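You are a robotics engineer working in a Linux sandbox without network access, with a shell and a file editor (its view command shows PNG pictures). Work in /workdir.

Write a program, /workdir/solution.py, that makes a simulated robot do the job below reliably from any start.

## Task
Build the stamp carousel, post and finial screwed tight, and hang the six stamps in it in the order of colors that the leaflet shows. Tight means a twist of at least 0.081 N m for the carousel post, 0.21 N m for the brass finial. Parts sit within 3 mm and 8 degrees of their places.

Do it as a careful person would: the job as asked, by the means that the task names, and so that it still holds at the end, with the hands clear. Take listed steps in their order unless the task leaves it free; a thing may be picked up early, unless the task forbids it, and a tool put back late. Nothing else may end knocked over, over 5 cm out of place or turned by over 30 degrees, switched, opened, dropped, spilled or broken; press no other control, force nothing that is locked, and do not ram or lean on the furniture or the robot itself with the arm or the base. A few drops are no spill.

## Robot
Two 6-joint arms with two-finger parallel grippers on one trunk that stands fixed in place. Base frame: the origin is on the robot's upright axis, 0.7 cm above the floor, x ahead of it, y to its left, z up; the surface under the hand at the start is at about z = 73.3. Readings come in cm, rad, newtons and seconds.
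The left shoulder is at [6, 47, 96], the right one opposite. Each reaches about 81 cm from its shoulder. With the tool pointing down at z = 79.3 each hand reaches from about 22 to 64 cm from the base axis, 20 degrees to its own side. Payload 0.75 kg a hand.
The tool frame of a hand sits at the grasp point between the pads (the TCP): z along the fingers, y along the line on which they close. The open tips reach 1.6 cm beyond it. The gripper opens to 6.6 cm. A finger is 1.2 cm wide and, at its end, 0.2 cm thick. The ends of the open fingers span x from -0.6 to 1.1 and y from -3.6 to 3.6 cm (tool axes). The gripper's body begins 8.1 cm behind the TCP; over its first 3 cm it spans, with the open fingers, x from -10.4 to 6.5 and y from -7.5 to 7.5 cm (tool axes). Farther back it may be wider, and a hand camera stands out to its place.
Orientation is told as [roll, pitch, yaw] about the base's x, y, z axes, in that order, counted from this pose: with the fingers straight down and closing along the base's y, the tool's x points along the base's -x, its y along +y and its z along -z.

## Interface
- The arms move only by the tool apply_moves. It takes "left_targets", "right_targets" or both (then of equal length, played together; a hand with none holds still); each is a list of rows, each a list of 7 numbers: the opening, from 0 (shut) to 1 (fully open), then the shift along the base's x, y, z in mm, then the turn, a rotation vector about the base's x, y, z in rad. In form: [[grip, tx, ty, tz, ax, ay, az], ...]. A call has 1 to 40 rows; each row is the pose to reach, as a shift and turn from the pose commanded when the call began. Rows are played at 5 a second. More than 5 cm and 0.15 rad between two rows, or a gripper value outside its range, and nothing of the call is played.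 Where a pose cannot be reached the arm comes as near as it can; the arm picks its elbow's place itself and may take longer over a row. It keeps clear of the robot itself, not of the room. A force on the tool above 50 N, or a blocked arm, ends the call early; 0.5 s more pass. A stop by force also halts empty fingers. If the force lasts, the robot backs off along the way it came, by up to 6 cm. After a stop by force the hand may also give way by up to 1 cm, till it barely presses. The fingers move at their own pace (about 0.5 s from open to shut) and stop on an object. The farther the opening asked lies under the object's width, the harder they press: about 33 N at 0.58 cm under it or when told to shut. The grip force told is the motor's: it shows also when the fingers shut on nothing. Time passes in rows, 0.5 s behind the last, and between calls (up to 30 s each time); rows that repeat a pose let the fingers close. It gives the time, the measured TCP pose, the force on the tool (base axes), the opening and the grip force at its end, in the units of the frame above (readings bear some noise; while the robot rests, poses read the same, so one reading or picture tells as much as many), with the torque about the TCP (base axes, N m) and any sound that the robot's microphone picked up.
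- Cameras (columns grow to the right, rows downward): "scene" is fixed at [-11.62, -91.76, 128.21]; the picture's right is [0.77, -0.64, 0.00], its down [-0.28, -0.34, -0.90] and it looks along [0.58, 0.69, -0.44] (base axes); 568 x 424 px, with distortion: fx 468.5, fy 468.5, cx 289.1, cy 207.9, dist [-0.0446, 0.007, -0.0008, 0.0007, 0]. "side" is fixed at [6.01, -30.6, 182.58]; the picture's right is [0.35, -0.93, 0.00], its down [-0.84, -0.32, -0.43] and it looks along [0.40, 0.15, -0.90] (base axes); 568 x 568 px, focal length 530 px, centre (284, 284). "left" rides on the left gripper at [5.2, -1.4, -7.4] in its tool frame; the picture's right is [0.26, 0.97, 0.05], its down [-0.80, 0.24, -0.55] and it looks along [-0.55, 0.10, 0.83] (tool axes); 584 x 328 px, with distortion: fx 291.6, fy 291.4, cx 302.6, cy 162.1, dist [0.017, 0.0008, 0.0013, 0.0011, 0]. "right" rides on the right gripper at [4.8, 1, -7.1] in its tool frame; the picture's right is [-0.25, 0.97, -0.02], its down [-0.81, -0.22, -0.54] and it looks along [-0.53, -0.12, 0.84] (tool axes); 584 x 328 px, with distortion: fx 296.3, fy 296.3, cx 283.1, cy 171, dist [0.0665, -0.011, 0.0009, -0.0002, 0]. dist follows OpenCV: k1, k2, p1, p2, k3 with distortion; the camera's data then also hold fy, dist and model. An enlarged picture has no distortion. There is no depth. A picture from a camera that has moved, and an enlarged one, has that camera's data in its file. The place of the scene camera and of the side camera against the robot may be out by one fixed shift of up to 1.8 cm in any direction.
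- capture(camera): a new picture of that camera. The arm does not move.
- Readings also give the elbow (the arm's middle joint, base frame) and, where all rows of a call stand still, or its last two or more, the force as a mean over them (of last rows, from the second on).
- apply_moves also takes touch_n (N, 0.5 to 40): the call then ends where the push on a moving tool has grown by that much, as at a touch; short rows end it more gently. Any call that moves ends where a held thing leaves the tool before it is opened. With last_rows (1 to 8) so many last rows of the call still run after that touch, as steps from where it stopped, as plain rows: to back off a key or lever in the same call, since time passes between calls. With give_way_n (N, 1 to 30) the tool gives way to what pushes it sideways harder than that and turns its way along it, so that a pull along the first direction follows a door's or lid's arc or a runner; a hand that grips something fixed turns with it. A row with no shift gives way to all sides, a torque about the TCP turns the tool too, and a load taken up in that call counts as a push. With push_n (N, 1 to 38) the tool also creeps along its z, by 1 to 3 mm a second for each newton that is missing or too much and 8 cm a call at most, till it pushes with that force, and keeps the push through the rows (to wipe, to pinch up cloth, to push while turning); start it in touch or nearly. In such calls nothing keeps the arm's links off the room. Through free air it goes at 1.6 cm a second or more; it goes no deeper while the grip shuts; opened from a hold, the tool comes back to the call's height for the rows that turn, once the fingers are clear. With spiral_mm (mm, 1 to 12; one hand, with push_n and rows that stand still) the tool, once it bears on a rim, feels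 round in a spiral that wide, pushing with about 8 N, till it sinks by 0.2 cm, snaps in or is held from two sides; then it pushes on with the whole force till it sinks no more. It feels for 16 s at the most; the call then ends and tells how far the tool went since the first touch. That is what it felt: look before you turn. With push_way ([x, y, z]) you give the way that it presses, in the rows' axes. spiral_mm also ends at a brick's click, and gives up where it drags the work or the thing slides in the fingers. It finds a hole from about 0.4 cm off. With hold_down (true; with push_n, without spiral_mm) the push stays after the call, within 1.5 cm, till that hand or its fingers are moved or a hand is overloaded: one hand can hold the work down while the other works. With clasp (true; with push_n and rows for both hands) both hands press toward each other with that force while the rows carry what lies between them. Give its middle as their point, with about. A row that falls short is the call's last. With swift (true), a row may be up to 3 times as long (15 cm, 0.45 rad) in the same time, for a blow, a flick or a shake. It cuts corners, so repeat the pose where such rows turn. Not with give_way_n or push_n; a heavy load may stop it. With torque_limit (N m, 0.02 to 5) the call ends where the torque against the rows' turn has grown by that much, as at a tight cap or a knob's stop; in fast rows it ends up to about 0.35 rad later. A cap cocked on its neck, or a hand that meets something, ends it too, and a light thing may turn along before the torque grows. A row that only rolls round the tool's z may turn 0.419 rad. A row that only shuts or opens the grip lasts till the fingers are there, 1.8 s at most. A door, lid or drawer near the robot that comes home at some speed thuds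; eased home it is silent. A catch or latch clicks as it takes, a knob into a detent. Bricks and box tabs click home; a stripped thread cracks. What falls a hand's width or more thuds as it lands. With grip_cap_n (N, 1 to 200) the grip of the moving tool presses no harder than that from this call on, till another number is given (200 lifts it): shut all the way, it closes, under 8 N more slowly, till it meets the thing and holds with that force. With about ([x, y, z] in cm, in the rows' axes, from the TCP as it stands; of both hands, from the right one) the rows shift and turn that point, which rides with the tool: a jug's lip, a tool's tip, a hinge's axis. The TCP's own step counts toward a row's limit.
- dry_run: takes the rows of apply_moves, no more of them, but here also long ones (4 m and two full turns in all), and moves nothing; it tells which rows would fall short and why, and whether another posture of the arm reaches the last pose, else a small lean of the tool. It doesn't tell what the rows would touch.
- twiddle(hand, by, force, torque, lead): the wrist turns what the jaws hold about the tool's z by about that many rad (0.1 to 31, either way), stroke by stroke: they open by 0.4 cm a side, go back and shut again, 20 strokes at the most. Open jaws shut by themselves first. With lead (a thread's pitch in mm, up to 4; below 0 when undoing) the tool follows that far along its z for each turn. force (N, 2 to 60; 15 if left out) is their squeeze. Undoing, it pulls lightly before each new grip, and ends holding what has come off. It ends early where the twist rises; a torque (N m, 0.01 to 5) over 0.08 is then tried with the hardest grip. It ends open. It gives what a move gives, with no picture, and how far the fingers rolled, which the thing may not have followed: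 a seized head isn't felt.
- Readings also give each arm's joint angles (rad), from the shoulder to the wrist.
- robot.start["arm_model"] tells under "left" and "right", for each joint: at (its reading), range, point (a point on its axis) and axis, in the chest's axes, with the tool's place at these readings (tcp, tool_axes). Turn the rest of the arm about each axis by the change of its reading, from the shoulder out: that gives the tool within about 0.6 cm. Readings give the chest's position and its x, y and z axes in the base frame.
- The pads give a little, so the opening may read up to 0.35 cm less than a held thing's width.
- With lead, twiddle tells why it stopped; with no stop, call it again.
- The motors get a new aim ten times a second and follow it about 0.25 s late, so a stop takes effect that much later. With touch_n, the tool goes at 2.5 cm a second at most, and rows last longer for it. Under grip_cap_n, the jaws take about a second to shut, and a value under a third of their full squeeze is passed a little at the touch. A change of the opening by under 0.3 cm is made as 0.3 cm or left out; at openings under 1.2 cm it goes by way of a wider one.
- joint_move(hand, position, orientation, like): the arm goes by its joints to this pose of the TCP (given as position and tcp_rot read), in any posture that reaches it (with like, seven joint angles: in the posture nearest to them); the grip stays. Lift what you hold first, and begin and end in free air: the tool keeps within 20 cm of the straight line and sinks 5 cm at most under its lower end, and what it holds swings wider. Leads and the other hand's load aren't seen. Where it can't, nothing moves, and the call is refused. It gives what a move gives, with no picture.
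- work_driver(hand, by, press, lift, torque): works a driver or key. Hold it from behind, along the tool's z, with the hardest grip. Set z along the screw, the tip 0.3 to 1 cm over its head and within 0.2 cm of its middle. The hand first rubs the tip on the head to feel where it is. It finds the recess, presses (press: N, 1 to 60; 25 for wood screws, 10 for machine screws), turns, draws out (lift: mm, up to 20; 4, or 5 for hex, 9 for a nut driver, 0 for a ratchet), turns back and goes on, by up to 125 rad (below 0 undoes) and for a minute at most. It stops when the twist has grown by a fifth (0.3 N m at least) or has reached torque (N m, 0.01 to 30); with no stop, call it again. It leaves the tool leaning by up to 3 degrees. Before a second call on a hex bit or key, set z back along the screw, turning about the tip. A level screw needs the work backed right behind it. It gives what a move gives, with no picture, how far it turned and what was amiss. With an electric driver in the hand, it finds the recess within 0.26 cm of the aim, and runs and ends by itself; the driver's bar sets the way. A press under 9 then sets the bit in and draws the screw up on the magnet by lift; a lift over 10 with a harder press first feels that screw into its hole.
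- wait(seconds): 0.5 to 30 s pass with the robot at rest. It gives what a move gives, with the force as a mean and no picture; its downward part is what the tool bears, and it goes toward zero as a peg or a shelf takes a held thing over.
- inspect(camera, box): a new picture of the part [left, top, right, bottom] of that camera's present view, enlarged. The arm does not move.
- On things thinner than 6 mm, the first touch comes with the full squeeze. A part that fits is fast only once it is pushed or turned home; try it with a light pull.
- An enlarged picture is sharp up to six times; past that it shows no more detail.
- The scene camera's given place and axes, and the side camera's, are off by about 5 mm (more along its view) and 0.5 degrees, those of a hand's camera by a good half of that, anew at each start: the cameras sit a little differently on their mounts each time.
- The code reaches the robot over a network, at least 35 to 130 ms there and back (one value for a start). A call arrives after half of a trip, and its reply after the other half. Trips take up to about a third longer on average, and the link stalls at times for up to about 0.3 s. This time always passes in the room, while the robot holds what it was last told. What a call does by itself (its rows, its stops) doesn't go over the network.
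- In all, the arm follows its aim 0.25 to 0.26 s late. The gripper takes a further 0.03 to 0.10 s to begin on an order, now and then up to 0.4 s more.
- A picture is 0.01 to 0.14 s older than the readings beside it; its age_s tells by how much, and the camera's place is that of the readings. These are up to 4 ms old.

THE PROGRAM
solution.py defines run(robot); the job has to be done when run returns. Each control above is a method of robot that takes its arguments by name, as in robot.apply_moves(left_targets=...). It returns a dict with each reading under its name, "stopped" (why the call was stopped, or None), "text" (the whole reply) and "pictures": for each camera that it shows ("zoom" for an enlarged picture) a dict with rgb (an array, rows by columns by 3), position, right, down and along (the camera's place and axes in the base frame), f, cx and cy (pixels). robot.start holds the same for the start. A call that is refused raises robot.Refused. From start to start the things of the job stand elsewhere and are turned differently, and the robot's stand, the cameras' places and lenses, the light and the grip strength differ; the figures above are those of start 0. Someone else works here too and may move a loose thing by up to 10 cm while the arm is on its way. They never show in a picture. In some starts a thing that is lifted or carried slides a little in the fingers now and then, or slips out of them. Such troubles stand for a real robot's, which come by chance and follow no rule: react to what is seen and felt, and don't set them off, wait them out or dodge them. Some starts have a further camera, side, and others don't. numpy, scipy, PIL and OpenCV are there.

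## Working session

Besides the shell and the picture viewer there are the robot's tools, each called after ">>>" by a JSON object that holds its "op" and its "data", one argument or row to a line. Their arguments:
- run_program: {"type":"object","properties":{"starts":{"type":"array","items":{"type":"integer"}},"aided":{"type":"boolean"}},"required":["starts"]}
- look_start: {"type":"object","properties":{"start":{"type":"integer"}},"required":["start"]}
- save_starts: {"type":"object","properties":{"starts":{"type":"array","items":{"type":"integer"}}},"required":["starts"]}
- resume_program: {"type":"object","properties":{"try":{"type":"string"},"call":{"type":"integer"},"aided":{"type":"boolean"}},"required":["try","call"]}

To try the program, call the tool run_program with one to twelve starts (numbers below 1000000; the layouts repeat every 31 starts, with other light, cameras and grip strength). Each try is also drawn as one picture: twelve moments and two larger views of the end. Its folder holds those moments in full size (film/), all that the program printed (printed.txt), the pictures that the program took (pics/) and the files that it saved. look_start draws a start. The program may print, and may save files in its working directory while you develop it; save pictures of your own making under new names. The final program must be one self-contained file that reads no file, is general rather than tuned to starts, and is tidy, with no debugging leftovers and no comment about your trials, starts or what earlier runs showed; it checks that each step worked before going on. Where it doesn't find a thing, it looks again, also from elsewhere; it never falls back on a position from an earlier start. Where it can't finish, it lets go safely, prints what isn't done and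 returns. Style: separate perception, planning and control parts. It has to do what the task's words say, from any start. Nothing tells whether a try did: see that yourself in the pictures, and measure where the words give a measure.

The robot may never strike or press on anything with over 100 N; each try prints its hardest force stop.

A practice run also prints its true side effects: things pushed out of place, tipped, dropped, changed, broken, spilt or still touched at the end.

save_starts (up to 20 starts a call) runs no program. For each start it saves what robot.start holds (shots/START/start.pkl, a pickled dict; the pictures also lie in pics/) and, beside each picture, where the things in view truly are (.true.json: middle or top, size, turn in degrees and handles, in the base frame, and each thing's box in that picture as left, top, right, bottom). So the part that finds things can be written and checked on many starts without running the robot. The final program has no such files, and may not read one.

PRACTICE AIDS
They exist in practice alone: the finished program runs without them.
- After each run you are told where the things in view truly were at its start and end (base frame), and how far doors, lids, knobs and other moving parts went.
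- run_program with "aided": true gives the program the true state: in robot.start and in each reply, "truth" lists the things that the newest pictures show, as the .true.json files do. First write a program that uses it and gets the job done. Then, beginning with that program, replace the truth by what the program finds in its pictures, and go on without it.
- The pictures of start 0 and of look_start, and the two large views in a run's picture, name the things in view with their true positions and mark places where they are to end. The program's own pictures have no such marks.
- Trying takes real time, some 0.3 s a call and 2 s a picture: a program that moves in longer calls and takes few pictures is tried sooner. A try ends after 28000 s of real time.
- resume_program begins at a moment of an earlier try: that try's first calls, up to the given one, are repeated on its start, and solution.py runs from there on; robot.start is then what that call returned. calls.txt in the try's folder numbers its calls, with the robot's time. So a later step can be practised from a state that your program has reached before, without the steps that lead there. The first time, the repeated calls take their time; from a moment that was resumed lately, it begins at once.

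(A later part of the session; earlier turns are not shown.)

>>> {"op": "run_program", "data": {
  "starts": [4,7,16,19,6,8],
  "aided": true
}}

```text
start 4: the program ran to its end; ended at 385 s after 318 calls; force stops 0; side effects: none; picture: runs/005_start4/film.png
truly, at the start (base frame, cm): carousel foot middle [46.1, -9.4, 76.1], turned 108.0 degrees; stamp holder disc middle [46.1, -43.6, 75.9], turned 42.0 degrees; white office stamp middle [49.8, 17.0, 78.5], turned 34.0 degrees; yellow office stamp middle [30.0, 26.6, 78.5], turned -141.0 degrees; green office stamp middle [42.1, 11.6, 78.5], turned -73.0 degrees; blue office stamp middle [48.5, 26.6, 78.5], turned 177.0 degrees; red office stamp middle [42.7, 19.1, 78.5], turned -30.0 degrees; black office stamp middle [27.9, 19.5, 78.5], turned -1.0 degrees; carousel post middle [32.1, -32.2, 81.5], turned 63.0 degrees; brass finial middle [34.9, -39.9, 76.1], turned -29.0 degrees; stamp board middle [39.4, 22.0, 74.8], turned -50.0 degrees; carousel leaflet middle [69.4, -7.9, 87.8], turned -89.0 degrees; carousel board middle [38.9, -42.8, 75.3], turned -101.0 degrees
truly, at the end (base frame, cm): carousel foot middle [46.1, -9.4, 76.1], turned 108.0 degrees; stamp holder disc middle [46.1, -43.6, 75.9], turned 42.0 degrees; white office stamp middle [49.8, 17.0, 78.5], turned 34.0 degrees; yellow office stamp middle [30.0, 26.6, 78.5], turned -141.0 degrees; green office stamp middle [42.1, 11.6, 78.5], turned -73.0 degrees; blue office stamp middle [48.5, 26.6, 78.5], turned 177.0 degrees; red office stamp middle [42.7, 19.1, 78.5], turned -30.0 degrees; black office stamp middle [27.9, 19.5, 78.5], turned -1.0 degrees; carousel post middle [32.1, -32.2, 81.5], turned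 63.0 degrees; brass finial middle [34.9, -39.9, 76.1], turned -29.0 degrees; carousel leaflet middle [69.4, -7.9, 87.8], turned -89.0 degrees; stamp board middle [39.4, 22.0, 74.8], turned -50.0 degrees; carousel board middle [38.9, -42.8, 75.3], turned -101.0 degrees
] [-0.97  0.69  0.01] cmd [-23.8  91.6  -3.7] [  1.49  -5.06 -47.22] [9.6, 12.0, -2.3] [0.23, -0.18, -0.01]
step2 err [-6.1 -5.8 -6.3] [-1.2   0.92  0.01] cmd [-23.8  91.6  -2.2] [  1.49  -5.06 -47.22] [7.2, 8.1, -3.6] [0.19, -0.1, -0.02]
step2 err [-6.7 -6.6 -5.3] [-1.43  1.03  0.01] cmd [-23.8  91.6  -0.7] [  1.49  -5.06 -47.22] [-2.1, -2.8, -8.9] [0.29, -0.15, -0.04]
step2 err [-6.8 -6.7 -4.6] [-1.32  0.92  0.01] cmd [-23.8  91.6   0.8] [  1.49  -5.06 -47.22] [2.9, 3.7, -5.9] [0.24, -0.15, -0.01]
step2 err [-7.3 -7.5 -3.3] [-1.49  1.09  0.01] cmd [-23.8  91.6   2.3] [  1.49  -5.06 -47.22] [-1.2, -0.6, -8.1] [0.28, -0.11, -0.03]
step2 err [-6.5 -6.5  0.9] [-1.2   0.8   0.01] cmd [-23.8  91.6   3.8] [  1.49  -5.06 -47.22] [-2.5, -3.1, -9.2] [0.26, -0.19, 0.02]
step2 err [-6.1 -5.9  3. ] [-1.09  0.8   0.01] cmd [-23.8  91.6   5.3] [  1.49  -5.06 -47.22] [-3.6, -4.1, -9.2] [0.24, -0.15, -0.02]
step2 err [-5.9 -5.7  3.1] [-1.09  0.69  0.01] cmd [-23.8  91.6   3.8] [  1.49  -5.06 -47.22] [9.0, 11.1, 0.2] [-0.23, 0.23, -0.02]
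step2 err [-5.6 -5.4  3.2] [-0.92  0.57  0.  ] cmd [-23.8  91.6   2.3] [  1.49  -5.06 -47.22] [9.4, 11.4, 1.6] [-0.23, 0.27, 0.01]
step2 err [-5.  -4.8  2. ] [-0.69  0.46  0.  ] cmd [-23.8  91.6   0.8] [  1.49  -5.06 -47.22] [14.6, 18.4, 5.1] [-0.22, 0.23, -0.03]
step2 err [-4.8 -4.6  2. ] [-0.69  0.4   0.  ] cmd [-23.8  91.6  -0.7] [  1.49  -5.06 -47.22] [10.8, 14.6, 3.5] [-0.19, 0.21, 0.02]
step2 err [-4.5 -4.2  1.4] [-0.52  0.29  0.  ] cmd [-23.8  91.6  -2.2] [  1.49  -5.06 -47.22] [13.1, 17.4, 4.4] [-0.22, 0.22, -0.02]
step2 err [-5.2 -5.  -2.5] [-0.69  0.52  0.  ] cmd [-23.8  91.6  -3.7] [  1.49  -5.06 -47.22] [15.3, 17.1, 3.9] [-0.19, 0.2, -0.04]
step2 err [-5.3 -4.9 -3.5] [-0.69  0.52  0.  ] cmd [-23.8  91.6  -5.2] [  1.49  -5.06 -47.22] [15.1, 17.9, 4.4] [-0.23, 0.26, -0.01]
step2 err [-5.2 -4.6 -4.9] [-0.69  0.4   0.  ] cmd [-23.8  91.6  -6.7] [  1.49  -5.06 -47.22] [14.1, 17.5, 4.5] [-0.19, 0.23, 0.01]
step2 err [-4.9 -4.5 -5.7] [-0.63  0.4   0.  ] cmd [-23.8  91.6  -8.2] [  1.49  -5.06 -47.22] [13.9, 16.7, 4.4] [-0.22, 0.26, -0.02]
step2 err [-5.4 -5.  -8.2] [-0.8   0.52  0.  ] cmd [-23.8  91.6  -9.7] [  1.49  -5.06 -47.22] [15.3, 18.8, 3.7] [-0.2, 0.22, 0.02]
step2 err [ -6.2  -6.  -11.6] [-1.03  0.57  0.01] cmd [-23.8  91.6 -11.2] [  1.49  -5.06 -47.22] [16.5, 19.8, 3.7] [-0.23, 0.25, -0.04]
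step2 err [ -6.2  -5.9 -11.6] [-0.92  0.57  0.  ] cmd [-23.8  91.6 -12.7] [  1.49  -5.06 -47.22] [10.6, 13.4, 2.7] [-0.23, 0.24, -0.04]

start 7: the program ran to its end; ended at 377 s after 318 calls; force stops 0; side effects: none; picture: runs/005_start7/film.png
truly, at the start (base frame, cm): carousel foot middle [45.1, -2.2, 76.2], turned 99.0 degrees; stamp holder disc middle [47.4, -36.3, 76.0], turned 83.0 degrees; red office stamp middle [36.1, 9.7, 78.6], turned 137.0 degrees; yellow office stamp middle [40.9, 15.3, 78.6], turned 162.0 degrees; green office stamp middle [56.0, 32.1, 77.9], turned -90.0 degrees; blue office stamp middle [47.2, 28.0, 78.6], turned -99.0 degrees; white office stamp middle [42.6, 9.1, 78.6], turned 173.0 degrees; black office stamp middle [28.6, 31.0, 78.6], turned 150.0 degrees; carousel post middle [31.9, -37.1, 81.5], turned 172.0 degrees; brass finial middle [33.2, -53.8, 76.2], turned -176.0 degrees; stamp board middle [36.6, 19.6, 75.0], turned -91.0 degrees; carousel leaflet middle [69.3, -9.4, 87.9], turned -91.0 degrees; carousel board middle [40.3, -47.1, 75.4], turned -92.0 degrees
truly, at the end (base frame, cm): carousel foot middle [45.1, -2.2, 76.2], turned 99.0 degrees; stamp holder disc middle [47.4, -36.3, 76.0], turned 83.0 degrees; red office stamp middle [36.1, 9.7, 78.6], turned 137.0 degrees; yellow office stamp middle [40.9, 15.3, 78.6], turned 162.0 degrees; green office stamp middle [56.0, 32.1, 77.9], turned -90.0 degrees; blue office stamp middle [47.2, 28.0, 78.6], turned -99.0 degrees; white office stamp middle [42.6, 9.1, 78.6], turned 173.0 degrees; black office stamp middle [28.6, 31.0, 78.6], turned 150.0 degrees; carousel post middle [31.9, -37.1, 81.5], turned 172.0 degrees; brass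 finial middle [33.2, -53.8, 76.2], turned -176.0 degrees; carousel leaflet middle [69.3, -9.4, 87.9], turned -91.0 degrees; stamp board middle [36.6, 19.6, 75.0], turned -91.0 degrees; carousel board middle [40.3, -47.1, 75.4], turned -92.0 degrees
10.9 -50.5] [ 20.61 -20.37  36.5 ] cmd [-526.6   16.2  473.9] [-22.56  21.53 -32.31] [5.1, 4.0, -7.2] [0.29, -0.3, -0.05]
step2 err [ 53.4 -11.7 -50.8] [ 20.44 -19.99  36.46] cmd [-526.6   16.2  475.4] [-22.56  21.53 -32.31] [-0.2, -0.5, -9.4] [0.29, -0.29, -0.08]
step2 err [ 53.1 -12.  -49.6] [ 20.47 -20.11  36.47] cmd [-526.6   16.2  476.9] [-22.56  21.53 -32.31] [1.0, 0.0, -9.1] [0.3, -0.29, -0.11]
step2 err [ 53.6 -11.6 -47.9] [ 20.47 -20.11  36.47] cmd [-526.6   16.2  478.4] [-22.56  21.53 -32.31] [0.0, 1.6, -8.6] [0.3, -0.27, -0.05]
step2 err [ 53.2 -12.  -46.7] [ 20.44 -19.99  36.46] cmd [-526.6   16.2  479.9] [-22.56  21.53 -32.31] [0.0, 0.6, -8.6] [0.29, -0.26, -0.1]
step2 err [ 53.2 -11.7 -44.5] [ 20.44 -19.99  36.46] cmd [-526.6   16.2  481.4] [-22.56  21.53 -32.31] [-1.0, 2.3, -10.0] [0.25, -0.24, -0.1]
step2 err [ 53.2 -11.7 -44.4] [ 20.44 -19.99  36.46] cmd [-526.6   16.2  479.9] [-22.56  21.53 -32.31] [4.6, 4.0, -6.6] [0.05, 0.05, 0.04]
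step2 err [ 53.4 -11.6 -44.3] [ 20.44 -19.99  36.46] cmd [-526.6   16.2  478.4] [-22.56  21.53 -32.31] [8.4, 6.8, -4.6] [-0.24, 0.34, 0.13]
step2 err [ 53.7 -11.4 -44.1] [ 20.43 -20.18  36.46] cmd [-526.6   16.2  476.9] [-22.56  21.53 -32.31] [7.7, 7.4, -2.3] [-0.27, 0.33, 0.13]
step2 err [ 54.8 -10.9 -43.9] [ 20.64 -20.37  36.4 ] cmd [-526.6   16.2  475.4] [-22.56  21.53 -32.31] [9.4, 8.4, 0.0] [-0.33, 0.31, 0.12]
step2 err [ 55.2 -10.4 -43.6] [ 20.64 -20.62  36.35] cmd [-526.6   16.2  473.9] [-22.56  21.53 -32.31] [9.4, 9.3, 0.3] [-0.33, 0.28, 0.08]
step2 err [ 55.8  -9.9 -43.1] [ 20.82 -20.8   36.45] cmd [-526.6   16.2  472.4] [-22.56  21.53 -32.31] [10.7, 9.7, 0.0] [-0.12, 0.06, 0.06]
step2 err [ 55.8 -10.  -43.2] [ 20.93 -20.76  36.47] cmd [-526.6   16.2  470.9] [-22.56  21.53 -32.31] [10.1, 10.3, 0.9] [-0.27, 0.24, 0.08]
step2 err [ 55.5 -10.  -44.3] [ 20.91 -20.89  36.47] cmd [-526.6   16.2  469.4] [-22.56  21.53 -32.31] [9.6, 9.3, 2.4] [-0.31, 0.32, 0.12]
step2 err [ 55.4 -10.1 -45.1] [ 20.91 -20.89  36.47] cmd [-526.6   16.2  467.9] [-22.56  21.53 -32.31] [9.5, 9.6, 2.1] [-0.3, 0.29, 0.13]
step2 err [ 54.9 -10.3 -45.9] [ 20.91 -20.89  36.47] cmd [-526.6   16.2  466.4] [-22.56  21.53 -32.31] [9.2, 10.0, 2.0] [-0.36, 0.28, 0.15]
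step2 err [ 55.3 -10.  -45.9] [ 20.96 -21.06  36.48] cmd [-526.6   16.2  464.9] [-22.56  21.53 -32.31] [8.4, 7.8, 2.6] [-0.31, 0.32, 0.14]
step2 err [ 55.5 -10.1 -46.5] [ 21.03 -21.16  36.44] cmd [-526.6   16.2  463.4] [-22.56  21.53 -32.31] [8.6, 6.5, 3.3] [-0.31, 0.31, 0.13]

start 16: the program ran to its end; ended at 378 s after 318 calls; force stops 0; side effects: none; picture: runs/005_start16/film.png
truly, at the start (base frame, cm): carousel foot middle [45.4, -11.0, 75.3], turned -33.0 degrees; stamp holder disc middle [49.0, -49.9, 75.1], turned 123.0 degrees; white office stamp middle [41.0, 33.6, 77.6], turned -18.0 degrees; yellow office stamp middle [44.9, 36.1, 77.6], turned -38.0 degrees; green office stamp middle [30.8, 30.4, 77.6], turned -8.0 degrees; blue office stamp middle [57.6, 14.9, 77.0], turned -140.0 degrees; red office stamp middle [41.1, 15.8, 77.6], turned -77.0 degrees; black office stamp middle [57.9, 26.2, 77.0], turned 114.0 degrees; carousel post middle [44.3, -32.7, 80.6], turned -82.0 degrees; brass finial middle [28.2, -44.7, 74.7], turned -61.0 degrees; stamp board middle [40.2, 26.7, 74.0], turned -86.0 degrees; carousel leaflet middle [72.6, -8.9, 87.0], turned -90.0 degrees
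truly, at the end (base frame, cm): carousel foot middle [45.4, -11.0, 75.3], turned -33.0 degrees; stamp holder disc middle [49.0, -49.9, 75.1], turned 123.0 degrees; white office stamp middle [41.0, 33.6, 77.6], turned -18.0 degrees; yellow office stamp middle [44.9, 36.1, 77.6], turned -38.0 degrees; green office stamp middle [30.8, 30.4, 77.6], turned -8.0 degrees; blue office stamp middle [57.6, 14.9, 77.0], turned -140.0 degrees; red office stamp middle [41.1, 15.8, 77.6], turned -77.0 degrees; black office stamp middle [57.9, 26.2, 77.0], turned 114.0 degrees; carousel post middle [44.3, -32.7, 80.6], turned -82.0 degrees; brass finial middle [28.2, -44.7, 74.7], turned -61.0 degrees; carousel leaflet middle [72.6, -8.9, 87.0], turned -90.0 degrees; stamp board middle [40.2, 26.7, 74.0], turned -86.0 degrees; carousel board middle [48.8, -43.2, 74.5], turned -104.0 degrees
rr [-4.2 -4.9 -1.4] [-0.52  0.52 -0.11] cmd [ 10.9 107.8   4. ] [  3.82  -0.17 -64.81] [7.7, 11.2, -1.9] [0.03, -0.11, 0.01]
step2 err [-4.6 -5.3 -1. ] [-0.63  0.57 -0.11] cmd [ 10.9 107.8   5.5] [  3.82  -0.17 -64.81] [-1.3, 0.2, -8.5] [0.24, -0.28, 0.0]
step2 err [-4.4 -4.9  1.9] [-0.63  0.52 -0.11] cmd [ 10.9 107.8   7. ] [  3.82  -0.17 -64.81] [-1.2, -0.4, -6.9] [0.27, -0.31, 0.01]
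step2 err [-4.6 -5.1  2.1] [-0.63  0.57 -0.11] cmd [ 10.9 107.8   8.5] [  3.82  -0.17 -64.81] [-1.8, -0.9, -7.0] [0.25, -0.3, -0.01]
step2 err [-4.9 -5.4  2.4] [-0.69  0.63 -0.11] cmd [ 10.9 107.8  10. ] [  3.82  -0.17 -64.81] [0.8, -0.4, -8.6] [0.2, -0.26, 0.0]
step2 err [-4.9 -5.5  4.1] [-0.8   0.69 -0.05] cmd [ 10.9 107.8  11.5] [  3.82  -0.17 -64.81] [-0.2, 0.0, -7.7] [0.3, -0.3, -0.05]
step2 err [-4.  -4.6  7.5] [-0.52  0.52 -0.11] cmd [ 10.9 107.8  13. ] [  3.82  -0.17 -64.81] [-1.2, -1.2, -7.8] [0.27, -0.28, 0.01]
step2 err [-3.9 -4.6  7.6] [-0.52  0.4  -0.11] cmd [ 10.9 107.8  11.5] [  3.82  -0.17 -64.81] [12.6, 15.4, 3.0] [-0.3, 0.2, 0.0]
step2 err [-3.7 -4.4  7. ] [-0.4   0.4  -0.11] cmd [ 10.9 107.8  10. ] [  3.82  -0.17 -64.81] [13.7, 17.9, 3.3] [-0.33, 0.17, -0.02]
step2 err [-3.7 -4.   6.1] [-0.4   0.4  -0.11] cmd [ 10.9 107.8   8.5] [  3.82  -0.17 -64.81] [14.8, 16.5, 4.9] [-0.33, 0.19, 0.03]
step2 err [-3.5 -3.8  5.9] [-0.29  0.29 -0.11] cmd [ 10.9 107.8   7. ] [  3.82  -0.17 -64.81] [13.2, 16.4, 3.4] [-0.36, 0.17, -0.05]
step2 err [-4.  -4.2  4. ] [-0.4   0.4  -0.11] cmd [ 10.9 107.8   5.5] [  3.82  -0.17 -64.81] [13.4, 16.9, 4.7] [-0.34, 0.16, 0.02]
step2 err [-3.7 -4.   2.6] [-0.29  0.29 -0.11] cmd [ 10.9 107.8   4. ] [  3.82  -0.17 -64.81] [12.8, 15.9, 5.1] [-0.35, 0.16, 0.01]
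step2 err [-3.8 -4.7 -0.2] [-0.4   0.4  -0.11] cmd [ 10.9 107.8   2.5] [  3.82  -0.17 -64.81] [13.7, 18.1, 5.0] [-0.32, 0.19, 0.0]
step2 err [-3.7 -4.5 -0.3] [-0.4   0.4  -0.11] cmd [ 10.9 107.8   1. ] [  3.82  -0.17 -64.81] [12.4, 16.0, 4.3] [-0.34, 0.18, -0.01]
step2 err [-3.7 -5.4 -3.5] [-0.52  0.52 -0.11] cmd [ 10.9 107.8  -0.5] [  3.82  -0.17 -64.81] [14.8, 18.5, 3.2] [-0.33, 0.17, 0.01]
step2 err [-3.7 -5.4 -4.8] [-0.52  0.52 -0.11] cmd [ 10.9 107.8  -2. ] [  3.82  -0.17 -64.81] [14.0, 16.9, 3.4] [-0.35, 0.22, -0.04]
step2 err [-3.8 -5.4 -5.6] [-0.52  0.4  -0.11] cmd [ 10.9 107.8  -3.5] [  3.82  -0.17 -64.81] [14.4, 17.0, 3.5] [-0.33, 0.15, -0.02]
step2 err [-3.6 -5.2 -6.4] [-0.52  0.4  -0.11] cmd [ 10.9 107.8  -5. ] [  3.82  -0.17 -64.81] [14.2, 18.0, 4.0] [-0.34, 0.18, 0.0]

start 19: the program ran to its end; ended at 369 s after 318 calls; force stops 0; side effects: none; picture: runs/005_start19/film.png
truly, at the start (base frame, cm): carousel foot middle [47.9, -7.6, 75.7], turned -50.0 degrees; stamp holder disc middle [57.0, -41.7, 75.5], turned -35.0 degrees; red office stamp middle [36.6, 11.4, 77.6], turned -31.0 degrees; yellow office stamp middle [57.1, 27.9, 77.6], turned -107.0 degrees; green office stamp middle [33.8, 24.7, 78.2], turned 102.0 degrees; blue office stamp middle [51.4, 39.6, 77.6], turned -18.0 degrees; white office stamp middle [38.5, 29.3, 78.2], turned 63.0 degrees; black office stamp middle [28.5, 31.7, 77.6], turned -173.0 degrees; carousel post middle [39.2, -29.1, 81.4], turned -71.0 degrees; brass finial middle [40.5, -47.1, 75.7], turned -6.0 degrees; stamp board middle [43.5, 25.4, 74.3], turned -91.0 degrees; carousel board middle [48.9, -35.0, 74.8], turned -84.0 degrees; carousel leaflet middle [73.6, 6.2, 87.3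], turned -83.0 degrees
truly, at the end (base frame, cm): carousel foot middle [47.9, -7.6, 75.7], turned -50.0 degrees; stamp holder disc middle [57.0, -41.7, 75.5], turned -35.0 degrees; red office stamp middle [36.6, 11.4, 77.6], turned -31.0 degrees; yellow office stamp middle [57.1, 27.9, 77.6], turned -107.0 degrees; green office stamp middle [33.8, 24.7, 78.2], turned 102.0 degrees; blue office stamp middle [51.4, 39.6, 77.6], turned -18.0 degrees; white office stamp middle [38.5, 29.3, 78.2], turned 63.0 degrees; black office stamp middle [28.5, 31.7, 77.6], turned -173.0 degrees; carousel post middle [39.2, -29.1, 81.4], turned -71.0 degrees; brass finial middle [40.5, -47.1, 75.7], turned -6.0 degrees; carousel board middle [48.9, -35.0, 74.8], turned -84.0 degrees; stamp board middle [43.5, 25.4, 74.3], turned -91.0 degrees; carousel leaflet middle [73.6, 6.2, 87.3], turned -83.0 degrees
03, -0.35, -0.21]
step2 err [-36.8 -76.8 -51.3] [30.32  8.05 23.4 ] cmd [290.  558.  312.8] [29.47  7.06 21.32] [10.1, 8.1, -4.7] [0.09, -0.38, -0.18]
step2 err [-37.7 -77.1 -50.6] [30.37  8.35 23.31] cmd [290.  558.  314.3] [29.47  7.06 21.32] [6.4, 5.5, -7.8] [0.15, -0.36, -0.22]
step2 err [-38.1 -77.1 -49.2] [30.37  8.32 23.2 ] cmd [290.  558.  315.8] [29.47  7.06 21.32] [6.7, 5.4, -5.5] [0.15, -0.31, -0.23]
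step2 err [-38.6 -77.8 -48.7] [30.19  8.63 23.11] cmd [290.  558.  317.3] [29.47  7.06 21.32] [1.6, 1.8, -8.4] [0.18, -0.31, -0.23]
step2 err [-38.9 -78.  -48.4] [30.16  8.74 23.08] cmd [290.  558.  318.8] [29.47  7.06 21.32] [0.2, 2.4, -9.0] [0.22, -0.32, -0.25]
step2 err [-38.7 -77.5 -46.6] [30.16  8.74 23.08] cmd [290.  558.  320.3] [29.47  7.06 21.32] [0.4, 1.9, -9.2] [0.21, -0.29, -0.22]
step2 err [-39.  -78.2 -45. ] [30.21  8.81 23.3 ] cmd [290.  558.  321.8] [29.47  7.06 21.32] [1.7, 1.7, -9.2] [0.19, -0.34, -0.24]
step2 err [-38.7 -78.  -44.6] [30.25  8.61 23.24] cmd [290.  558.  320.3] [29.47  7.06 21.32] [4.4, 2.9, -5.5] [-0.03, 0.09, 0.05]
step2 err [-38.7 -78.  -44.7] [30.25  8.61 23.24] cmd [290.  558.  318.8] [29.47  7.06 21.32] [5.5, 3.2, -4.7] [-0.03, 0.22, 0.12]
step2 err [-38.4 -77.5 -44.7] [30.34  8.46 23.28] cmd [290.  558.  317.3] [29.47  7.06 21.32] [7.3, 4.7, -1.8] [-0.16, 0.3, 0.18]
step2 err [-38.  -77.3 -44.8] [30.25  8.36 23.43] cmd [290.  558.  315.8] [29.47  7.06 21.32] [5.8, 2.7, -1.1] [-0.2, 0.32, 0.24]
step2 err [-37.  -76.8 -44.7] [30.39  7.97 23.48] cmd [290.  558.  314.3] [29.47  7.06 21.32] [9.3, 7.2, 0.1] [-0.2, 0.28, 0.25]
step2 err [-37.  -76.7 -45.2] [30.41  7.92 23.5 ] cmd [290.  558.  312.8] [29.47  7.06 21.32] [9.1, 6.2, 1.7] [-0.19, 0.36, 0.2]
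step2 err [-36.8 -76.9 -46.1] [30.43  7.82 23.58] cmd [290.  558.  311.3] [29.47  7.06 21.32] [8.4, 5.3, 1.0] [-0.17, 0.3, 0.24]
step2 err [-36.7 -76.8 -46.6] [30.48  7.59 23.59] cmd [290.  558.  309.8] [29.47  7.06 21.32] [7.9, 5.1, 2.8] [-0.22, 0.28, 0.22]
step2 err [-37.6 -77.2 -48.1] [30.48  7.59 23.59] cmd [290.  558.  308.3] [29.47  7.06 21.32] [7.4, 5.2, 1.0] [-0.19, 0.34, 0.25]
step2 err [-37.3 -77.2 -48.6] [30.6   7.57 23.66] cmd [290.  558.  306.8] [29.47  7.06 21.32] [6.7, 4.4, 1.8] [-0.2, 0.3, 0.23]
step2 err [-37.4 -77.3 -49.4] [30.63  7.46 23.69] cmd [290.  558.  305.3] [29.47  7.06 21.32] [7.1, 4.2, 3.1] [-0.21, 0.33, 0.25]
step2 err [-37.5 -77.2 -50.2] [30.71  7.36 23.72] cmd [290.  558.  303.8] [29.47  7.06 21.32] [5.6, 4.1, 2.0] [-0.14, 0.31, 0.22]

start 6: the program ran to its end; ended at 384 s after 318 calls; force stops 0; side effects: none; picture: runs/005_start6/film.png
truly, at the start (base frame, cm): carousel foot middle [43.0, -22.3, 75.6], turned -106.0 degrees; stamp holder disc middle [48.7, -43.3, 75.5], turned 154.0 degrees; red office stamp middle [52.5, 23.5, 77.4], turned 122.0 degrees; yellow office stamp middle [31.2, 8.5, 77.4], turned 121.0 degrees; green office stamp middle [49.8, 16.6, 78.0], turned 138.0 degrees; blue office stamp middle [32.1, 20.1, 78.0], turned -164.0 degrees; white office stamp middle [39.7, 2.6, 78.0], turned 111.0 degrees; black office stamp middle [29.9, 29.3, 77.4], turned -36.0 degrees; carousel post middle [37.6, -41.8, 80.9], turned 67.0 degrees; brass finial middle [43.4, -55.8, 75.7], turned 109.0 degrees; stamp board middle [42.4, 14.9, 74.4], turned -71.0 degrees; carousel board middle [44.3, -50.7, 74.9], turned -83.0 degrees; carousel leaflet middle [72.1, -4.8, 87.4], turned -85.0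 degrees
truly, at the end (base frame, cm): carousel foot middle [43.0, -22.3, 75.6], turned -106.0 degrees; stamp holder disc middle [48.7, -43.3, 75.5], turned 154.0 degrees; red office stamp middle [52.5, 23.5, 77.4], turned 122.0 degrees; yellow office stamp middle [31.2, 8.5, 77.4], turned 121.0 degrees; green office stamp middle [49.8, 16.6, 78.0], turned 138.0 degrees; blue office stamp middle [32.1, 20.1, 78.0], turned -164.0 degrees; white office stamp middle [39.7, 2.6, 78.0], turned 111.0 degrees; black office stamp middle [29.9, 29.3, 77.4], turned -36.0 degrees; carousel post middle [37.6, -41.8, 80.9], turned 67.0 degrees; brass finial middle [43.4, -55.8, 75.7], turned 109.0 degrees; stamp board middle [42.4, 14.9, 74.4], turned -71.0 degrees; carousel leaflet middle [72.1, -4.8, 87.4], turned -85.0 degrees

step2 err [-7.2 -3.1 -0.4] [0.11 0.   0.17] cmd [-28.8  95.3   8.1] [  3.26  -5.01 -47.21] [4.5, 6.9, -3.4] [0.25, -0.24, -0.02]
step2 err [-8.  -4.  -0.3] [-0.23  0.17  0.23] cmd [-28.8  95.3   9.6] [  3.26  -5.01 -47.21] [-1.0, 0.1, -7.1] [0.29, -0.31, -0.04]
step2 err [-7.8 -3.9  0.7] [-0.23  0.17  0.23] cmd [-28.8  95.3  11.1] [  3.26  -5.01 -47.21] [-0.6, 0.4, -8.0] [0.28, -0.27, 0.0]
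step2 err [-7.6 -4.   3.5] [-0.11  0.17  0.23] cmd [-28.8  95.3  12.6] [  3.26  -5.01 -47.21] [0.3, 0.9, -7.6] [0.25, -0.25, 0.02]
step2 err [-7.3 -3.6  6.7] [0.   0.   0.23] cmd [-28.8  95.3  14.1] [  3.26  -5.01 -47.21] [-2.4, -2.6, -8.2] [0.26, -0.29, -0.07]
step2 err [-7.  -3.5  9. ] [0.11 0.   0.23] cmd [-28.8  95.3  15.6] [  3.26  -5.01 -47.21] [-3.4, -2.7, -7.4] [0.29, -0.29, -0.01]
step2 err [-7.5 -4.   9.5] [-0.    0.11  0.23] cmd [-28.8  95.3  17.1] [  3.26  -5.01 -47.21] [-2.0, -1.6, -7.1] [0.31, -0.25, -0.02]
step2 err [-7.5 -4.   9.5] [-0.    0.11  0.23] cmd [-28.8  95.3  15.6] [  3.26  -5.01 -47.21] [1.9, 3.7, -3.5] [-0.05, 0.01, -0.06]
step2 err [-7.1 -3.6  9.5] [0.11 0.   0.23] cmd [-28.8  95.3  14.1] [  3.26  -5.01 -47.21] [8.9, 12.6, 1.9] [-0.32, 0.2, -0.05]
step2 err [-6.8 -3.2  8.7] [ 0.23 -0.11  0.23] cmd [-28.8  95.3  12.6] [  3.26  -5.01 -47.21] [13.3, 18.4, 4.3] [-0.31, 0.22, -0.03]
step2 err [-7.  -3.7  6. ] [0.11 0.   0.23] cmd [-28.8  95.3  11.1] [  3.26  -5.01 -47.21] [13.6, 19.1, 3.8] [-0.32, 0.21, -0.08]
step2 err [-6.2 -3.8  5.4] [0.11 0.   0.23] cmd [-28.8  95.3   9.6] [  3.26  -5.01 -47.21] [13.1, 17.2, 4.2] [-0.35, 0.19, -0.02]
step2 err [-6.1 -3.8  4.4] [ 0.23 -0.11  0.23] cmd [-28.8  95.3   8.1] [  3.26  -5.01 -47.21] [13.6, 17.0, 5.8] [-0.33, 0.19, -0.03]
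step2 err [-6.  -3.7  2.4] [ 0.23 -0.11  0.23] cmd [-28.8  95.3   6.6] [  3.26  -5.01 -47.21] [14.3, 16.7, 3.6] [-0.36, 0.22, -0.01]
step2 err [-6.2 -4.   1.4] [ 0.23 -0.11  0.23] cmd [-28.8  95.3   5.1] [  3.26  -5.01 -47.21] [14.0, 17.3, 5.0] [-0.33, 0.19, 0.0]
step2 err [-6.3 -4.1 -0.8] [ 0.23 -0.11  0.23] cmd [-28.8  95.3   3.6] [  3.26  -5.01 -47.21] [14.2, 17.7, 3.9] [-0.33, 0.22, -0.01]
step2 err [-6.3 -3.8 -1.5] [ 0.23 -0.11  0.23] cmd [-28.8  95.3   2.1] [  3.26  -5.01 -47.21] [13.1, 17.5, 3.6] [-0.33, 0.21, -0.02]
step2 err [-6.1 -3.9 -3.1] [ 0.23 -0.11  0.23] cmd [-28.8  95.3   0.6] [  3.26  -5.01 -47.21] [13.8, 17.2, 3.2] [-0.33, 0.19, 0.0]
step2 err [-5.8 -3.4 -3.4] [ 0.29 -0.17  0.23] cmd [-28.8  95.3  -0.9] [  3.26  -5.01 -47.21] [13.3, 15.9, 3.2] [-0.33, 0.19, 0.03]

start 8: the program ran to its end; ended at 372 s after 318 calls; force stops 0; side effects: none; picture: runs/005_start8/film.png
truly, at the start (base frame, cm): carousel foot middle [45.3, -6.8, 76.1], turned -94.0 degrees; stamp holder disc middle [51.8, -37.4, 75.7], turned 89.0 degrees; red office stamp middle [57.2, 28.2, 77.8], turned 97.0 degrees; yellow office stamp middle [31.9, 20.9, 77.8], turned -167.0 degrees; green office stamp middle [42.4, 41.0, 77.8], turned 79.0 degrees; blue office stamp middle [42.7, 25.3, 78.3], turned -116.0 degrees; white office stamp middle [44.8, 8.7, 77.8], turned -37.0 degrees; black office stamp middle [51.0, 21.2, 78.3], turned 168.0 degrees; carousel post middle [27.3, -28.6, 81.1], turned -97.0 degrees; brass finial middle [37.3, -29.2, 76.1], turned 49.0 degrees; stamp board middle [45.0, 27.2, 74.9], turned -93.0 degrees; carousel leaflet middle [68.6, -4.9, 87.9], turned -101.0 degrees; carousel board middle [36.7, -37.4, 75.3],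 turned -92.0 degrees
truly, at the end (base frame, cm): carousel foot middle [45.3, -6.8, 76.1], turned -94.0 degrees; stamp holder disc middle [51.8, -37.4, 75.7], turned 89.0 degrees; red office stamp middle [57.2, 28.2, 77.8], turned 97.0 degrees; yellow office stamp middle [31.9, 20.9, 77.8], turned -167.0 degrees; green office stamp middle [42.4, 41.0, 77.8], turned 79.0 degrees; blue office stamp middle [42.7, 25.3, 78.3], turned -116.0 degrees; white office stamp middle [44.8, 8.7, 77.8], turned -37.0 degrees; black office stamp middle [51.0, 21.2, 78.3], turned 168.0 degrees; carousel post middle [27.3, -28.6, 81.1], turned -97.0 degrees; brass finial middle [37.3, -29.2, 76.1], turned 49.0 degrees; carousel leaflet middle [68.6, -4.9, 87.9], turned -101.0 degrees; stamp board middle [45.0, 27.2, 74.9], turned -93.0 degrees; carousel board middle [36.7, -37.4, 75.3], turned -92.0 degrees
] [ 11.65 -55.82  55.18] cmd [-1192.3     9.8  -254.4] [-2.06 -2.88  4.83] [6.0, 6.7, -5.6] [0.27, -0.34, -0.02]
step2 err [126.4 -11.   31.1] [ 11.65 -55.72  55.15] cmd [-1192.3     9.8  -252.9] [-2.06 -2.88  4.83] [3.9, 3.6, -6.5] [0.28, -0.26, -0.04]
step2 err [125.9 -11.4  31. ] [ 11.54 -55.49  55.2 ] cmd [-1192.3     9.8  -251.4] [-2.06 -2.88  4.83] [1.3, 0.7, -8.4] [0.29, -0.27, -0.09]
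step2 err [125.9 -12.2  31.1] [ 11.54 -55.37  55.09] cmd [-1192.3     9.8  -249.9] [-2.06 -2.88  4.83] [-1.2, 0.7, -9.2] [0.21, -0.38, -0.05]
step2 err [125.7 -12.4  32.7] [ 11.63 -55.32  55.15] cmd [-1192.3     9.8  -248.4] [-2.06 -2.88  4.83] [-1.5, -0.9, -10.1] [0.25, -0.3, -0.05]
step2 err [125.4 -12.5  34.1] [ 11.63 -55.32  55.15] cmd [-1192.3     9.8  -246.9] [-2.06 -2.88  4.83] [-2.8, -1.3, -9.4] [0.31, -0.3, -0.06]
step2 err [125.4 -12.5  34.1] [ 11.63 -55.32  55.15] cmd [-1192.3     9.8  -248.4] [-2.06 -2.88  4.83] [1.9, 3.0, -5.0] [-0.12, 0.16, -0.01]
step2 err [125.4 -12.5  34.2] [ 11.63 -55.32  55.15] cmd [-1192.3     9.8  -249.9] [-2.06 -2.88  4.83] [4.3, 4.9, -2.8] [-0.31, 0.34, 0.04]
step2 err [126.3 -12.2  35.1] [ 11.69 -55.67  55.11] cmd [-1192.3     9.8  -251.4] [-2.06 -2.88  4.83] [6.7, 4.6, -2.2] [-0.24, 0.41, 0.01]
step2 err [126.3 -12.2  35.1] [ 11.59 -55.72  55.05] cmd [-1192.3     9.8  -252.9] [-2.06 -2.88  4.83] [7.2, 5.1, -1.4] [-0.22, 0.4, 0.06]
step2 err [126.6 -12.1  35.6] [ 11.63 -55.86  55.05] cmd [-1192.3     9.8  -254.4] [-2.06 -2.88  4.83] [5.5, 3.7, -1.7] [-0.31, 0.38, 0.07]
step2 err [127.5 -11.5  36.8] [ 11.7  -56.35  54.95] cmd [-1192.3     9.8  -255.9] [-2.06 -2.88  4.83] [10.1, 5.9, 1.3] [-0.25, 0.41, 0.05]
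step2 err [127.6 -11.2  37. ] [ 11.77 -56.53  54.93] cmd [-1192.3     9.8  -257.4] [-2.06 -2.88  4.83] [10.6, 9.3, 3.2] [-0.34, 0.32, 0.09]
step2 err [127.  -12.   35.5] [ 11.71 -56.53  54.83] cmd [-1192.3     9.8  -258.9] [-2.06 -2.88  4.83] [11.7, 7.7, 2.4] [-0.24, 0.44, 0.06]
step2 err [127.4 -12.   35.6] [ 11.67 -56.7   54.75] cmd [-1192.3     9.8  -260.4] [-2.06 -2.88  4.83] [10.9, 7.8, 3.2] [-0.25, 0.42, 0.01]
step2 err [127.8 -11.9  35.3] [ 11.55 -56.92  54.83] cmd [-1192.3     9.8  -261.9] [-2.06 -2.88  4.83] [10.0, 7.8, 4.3] [-0.33, 0.35, 0.07]
step2 err [127.8 -11.9  35.1] [ 11.7  -57.09  54.74] cmd [-1192.3     9.8  -263.4] [-2.06 -2.88  4.83] [9.7, 7.6, 4.2] [-0.36, 0.33, 0.05]
step2 err [127.8 -11.9  34.8] [ 11.68 -57.23  54.64] cmd [-1192.3     9.8  -264.9] [-2.06 -2.88  4.83] [9.2, 6.7, 4.3] [-0.33, 0.35, 0.04]
```

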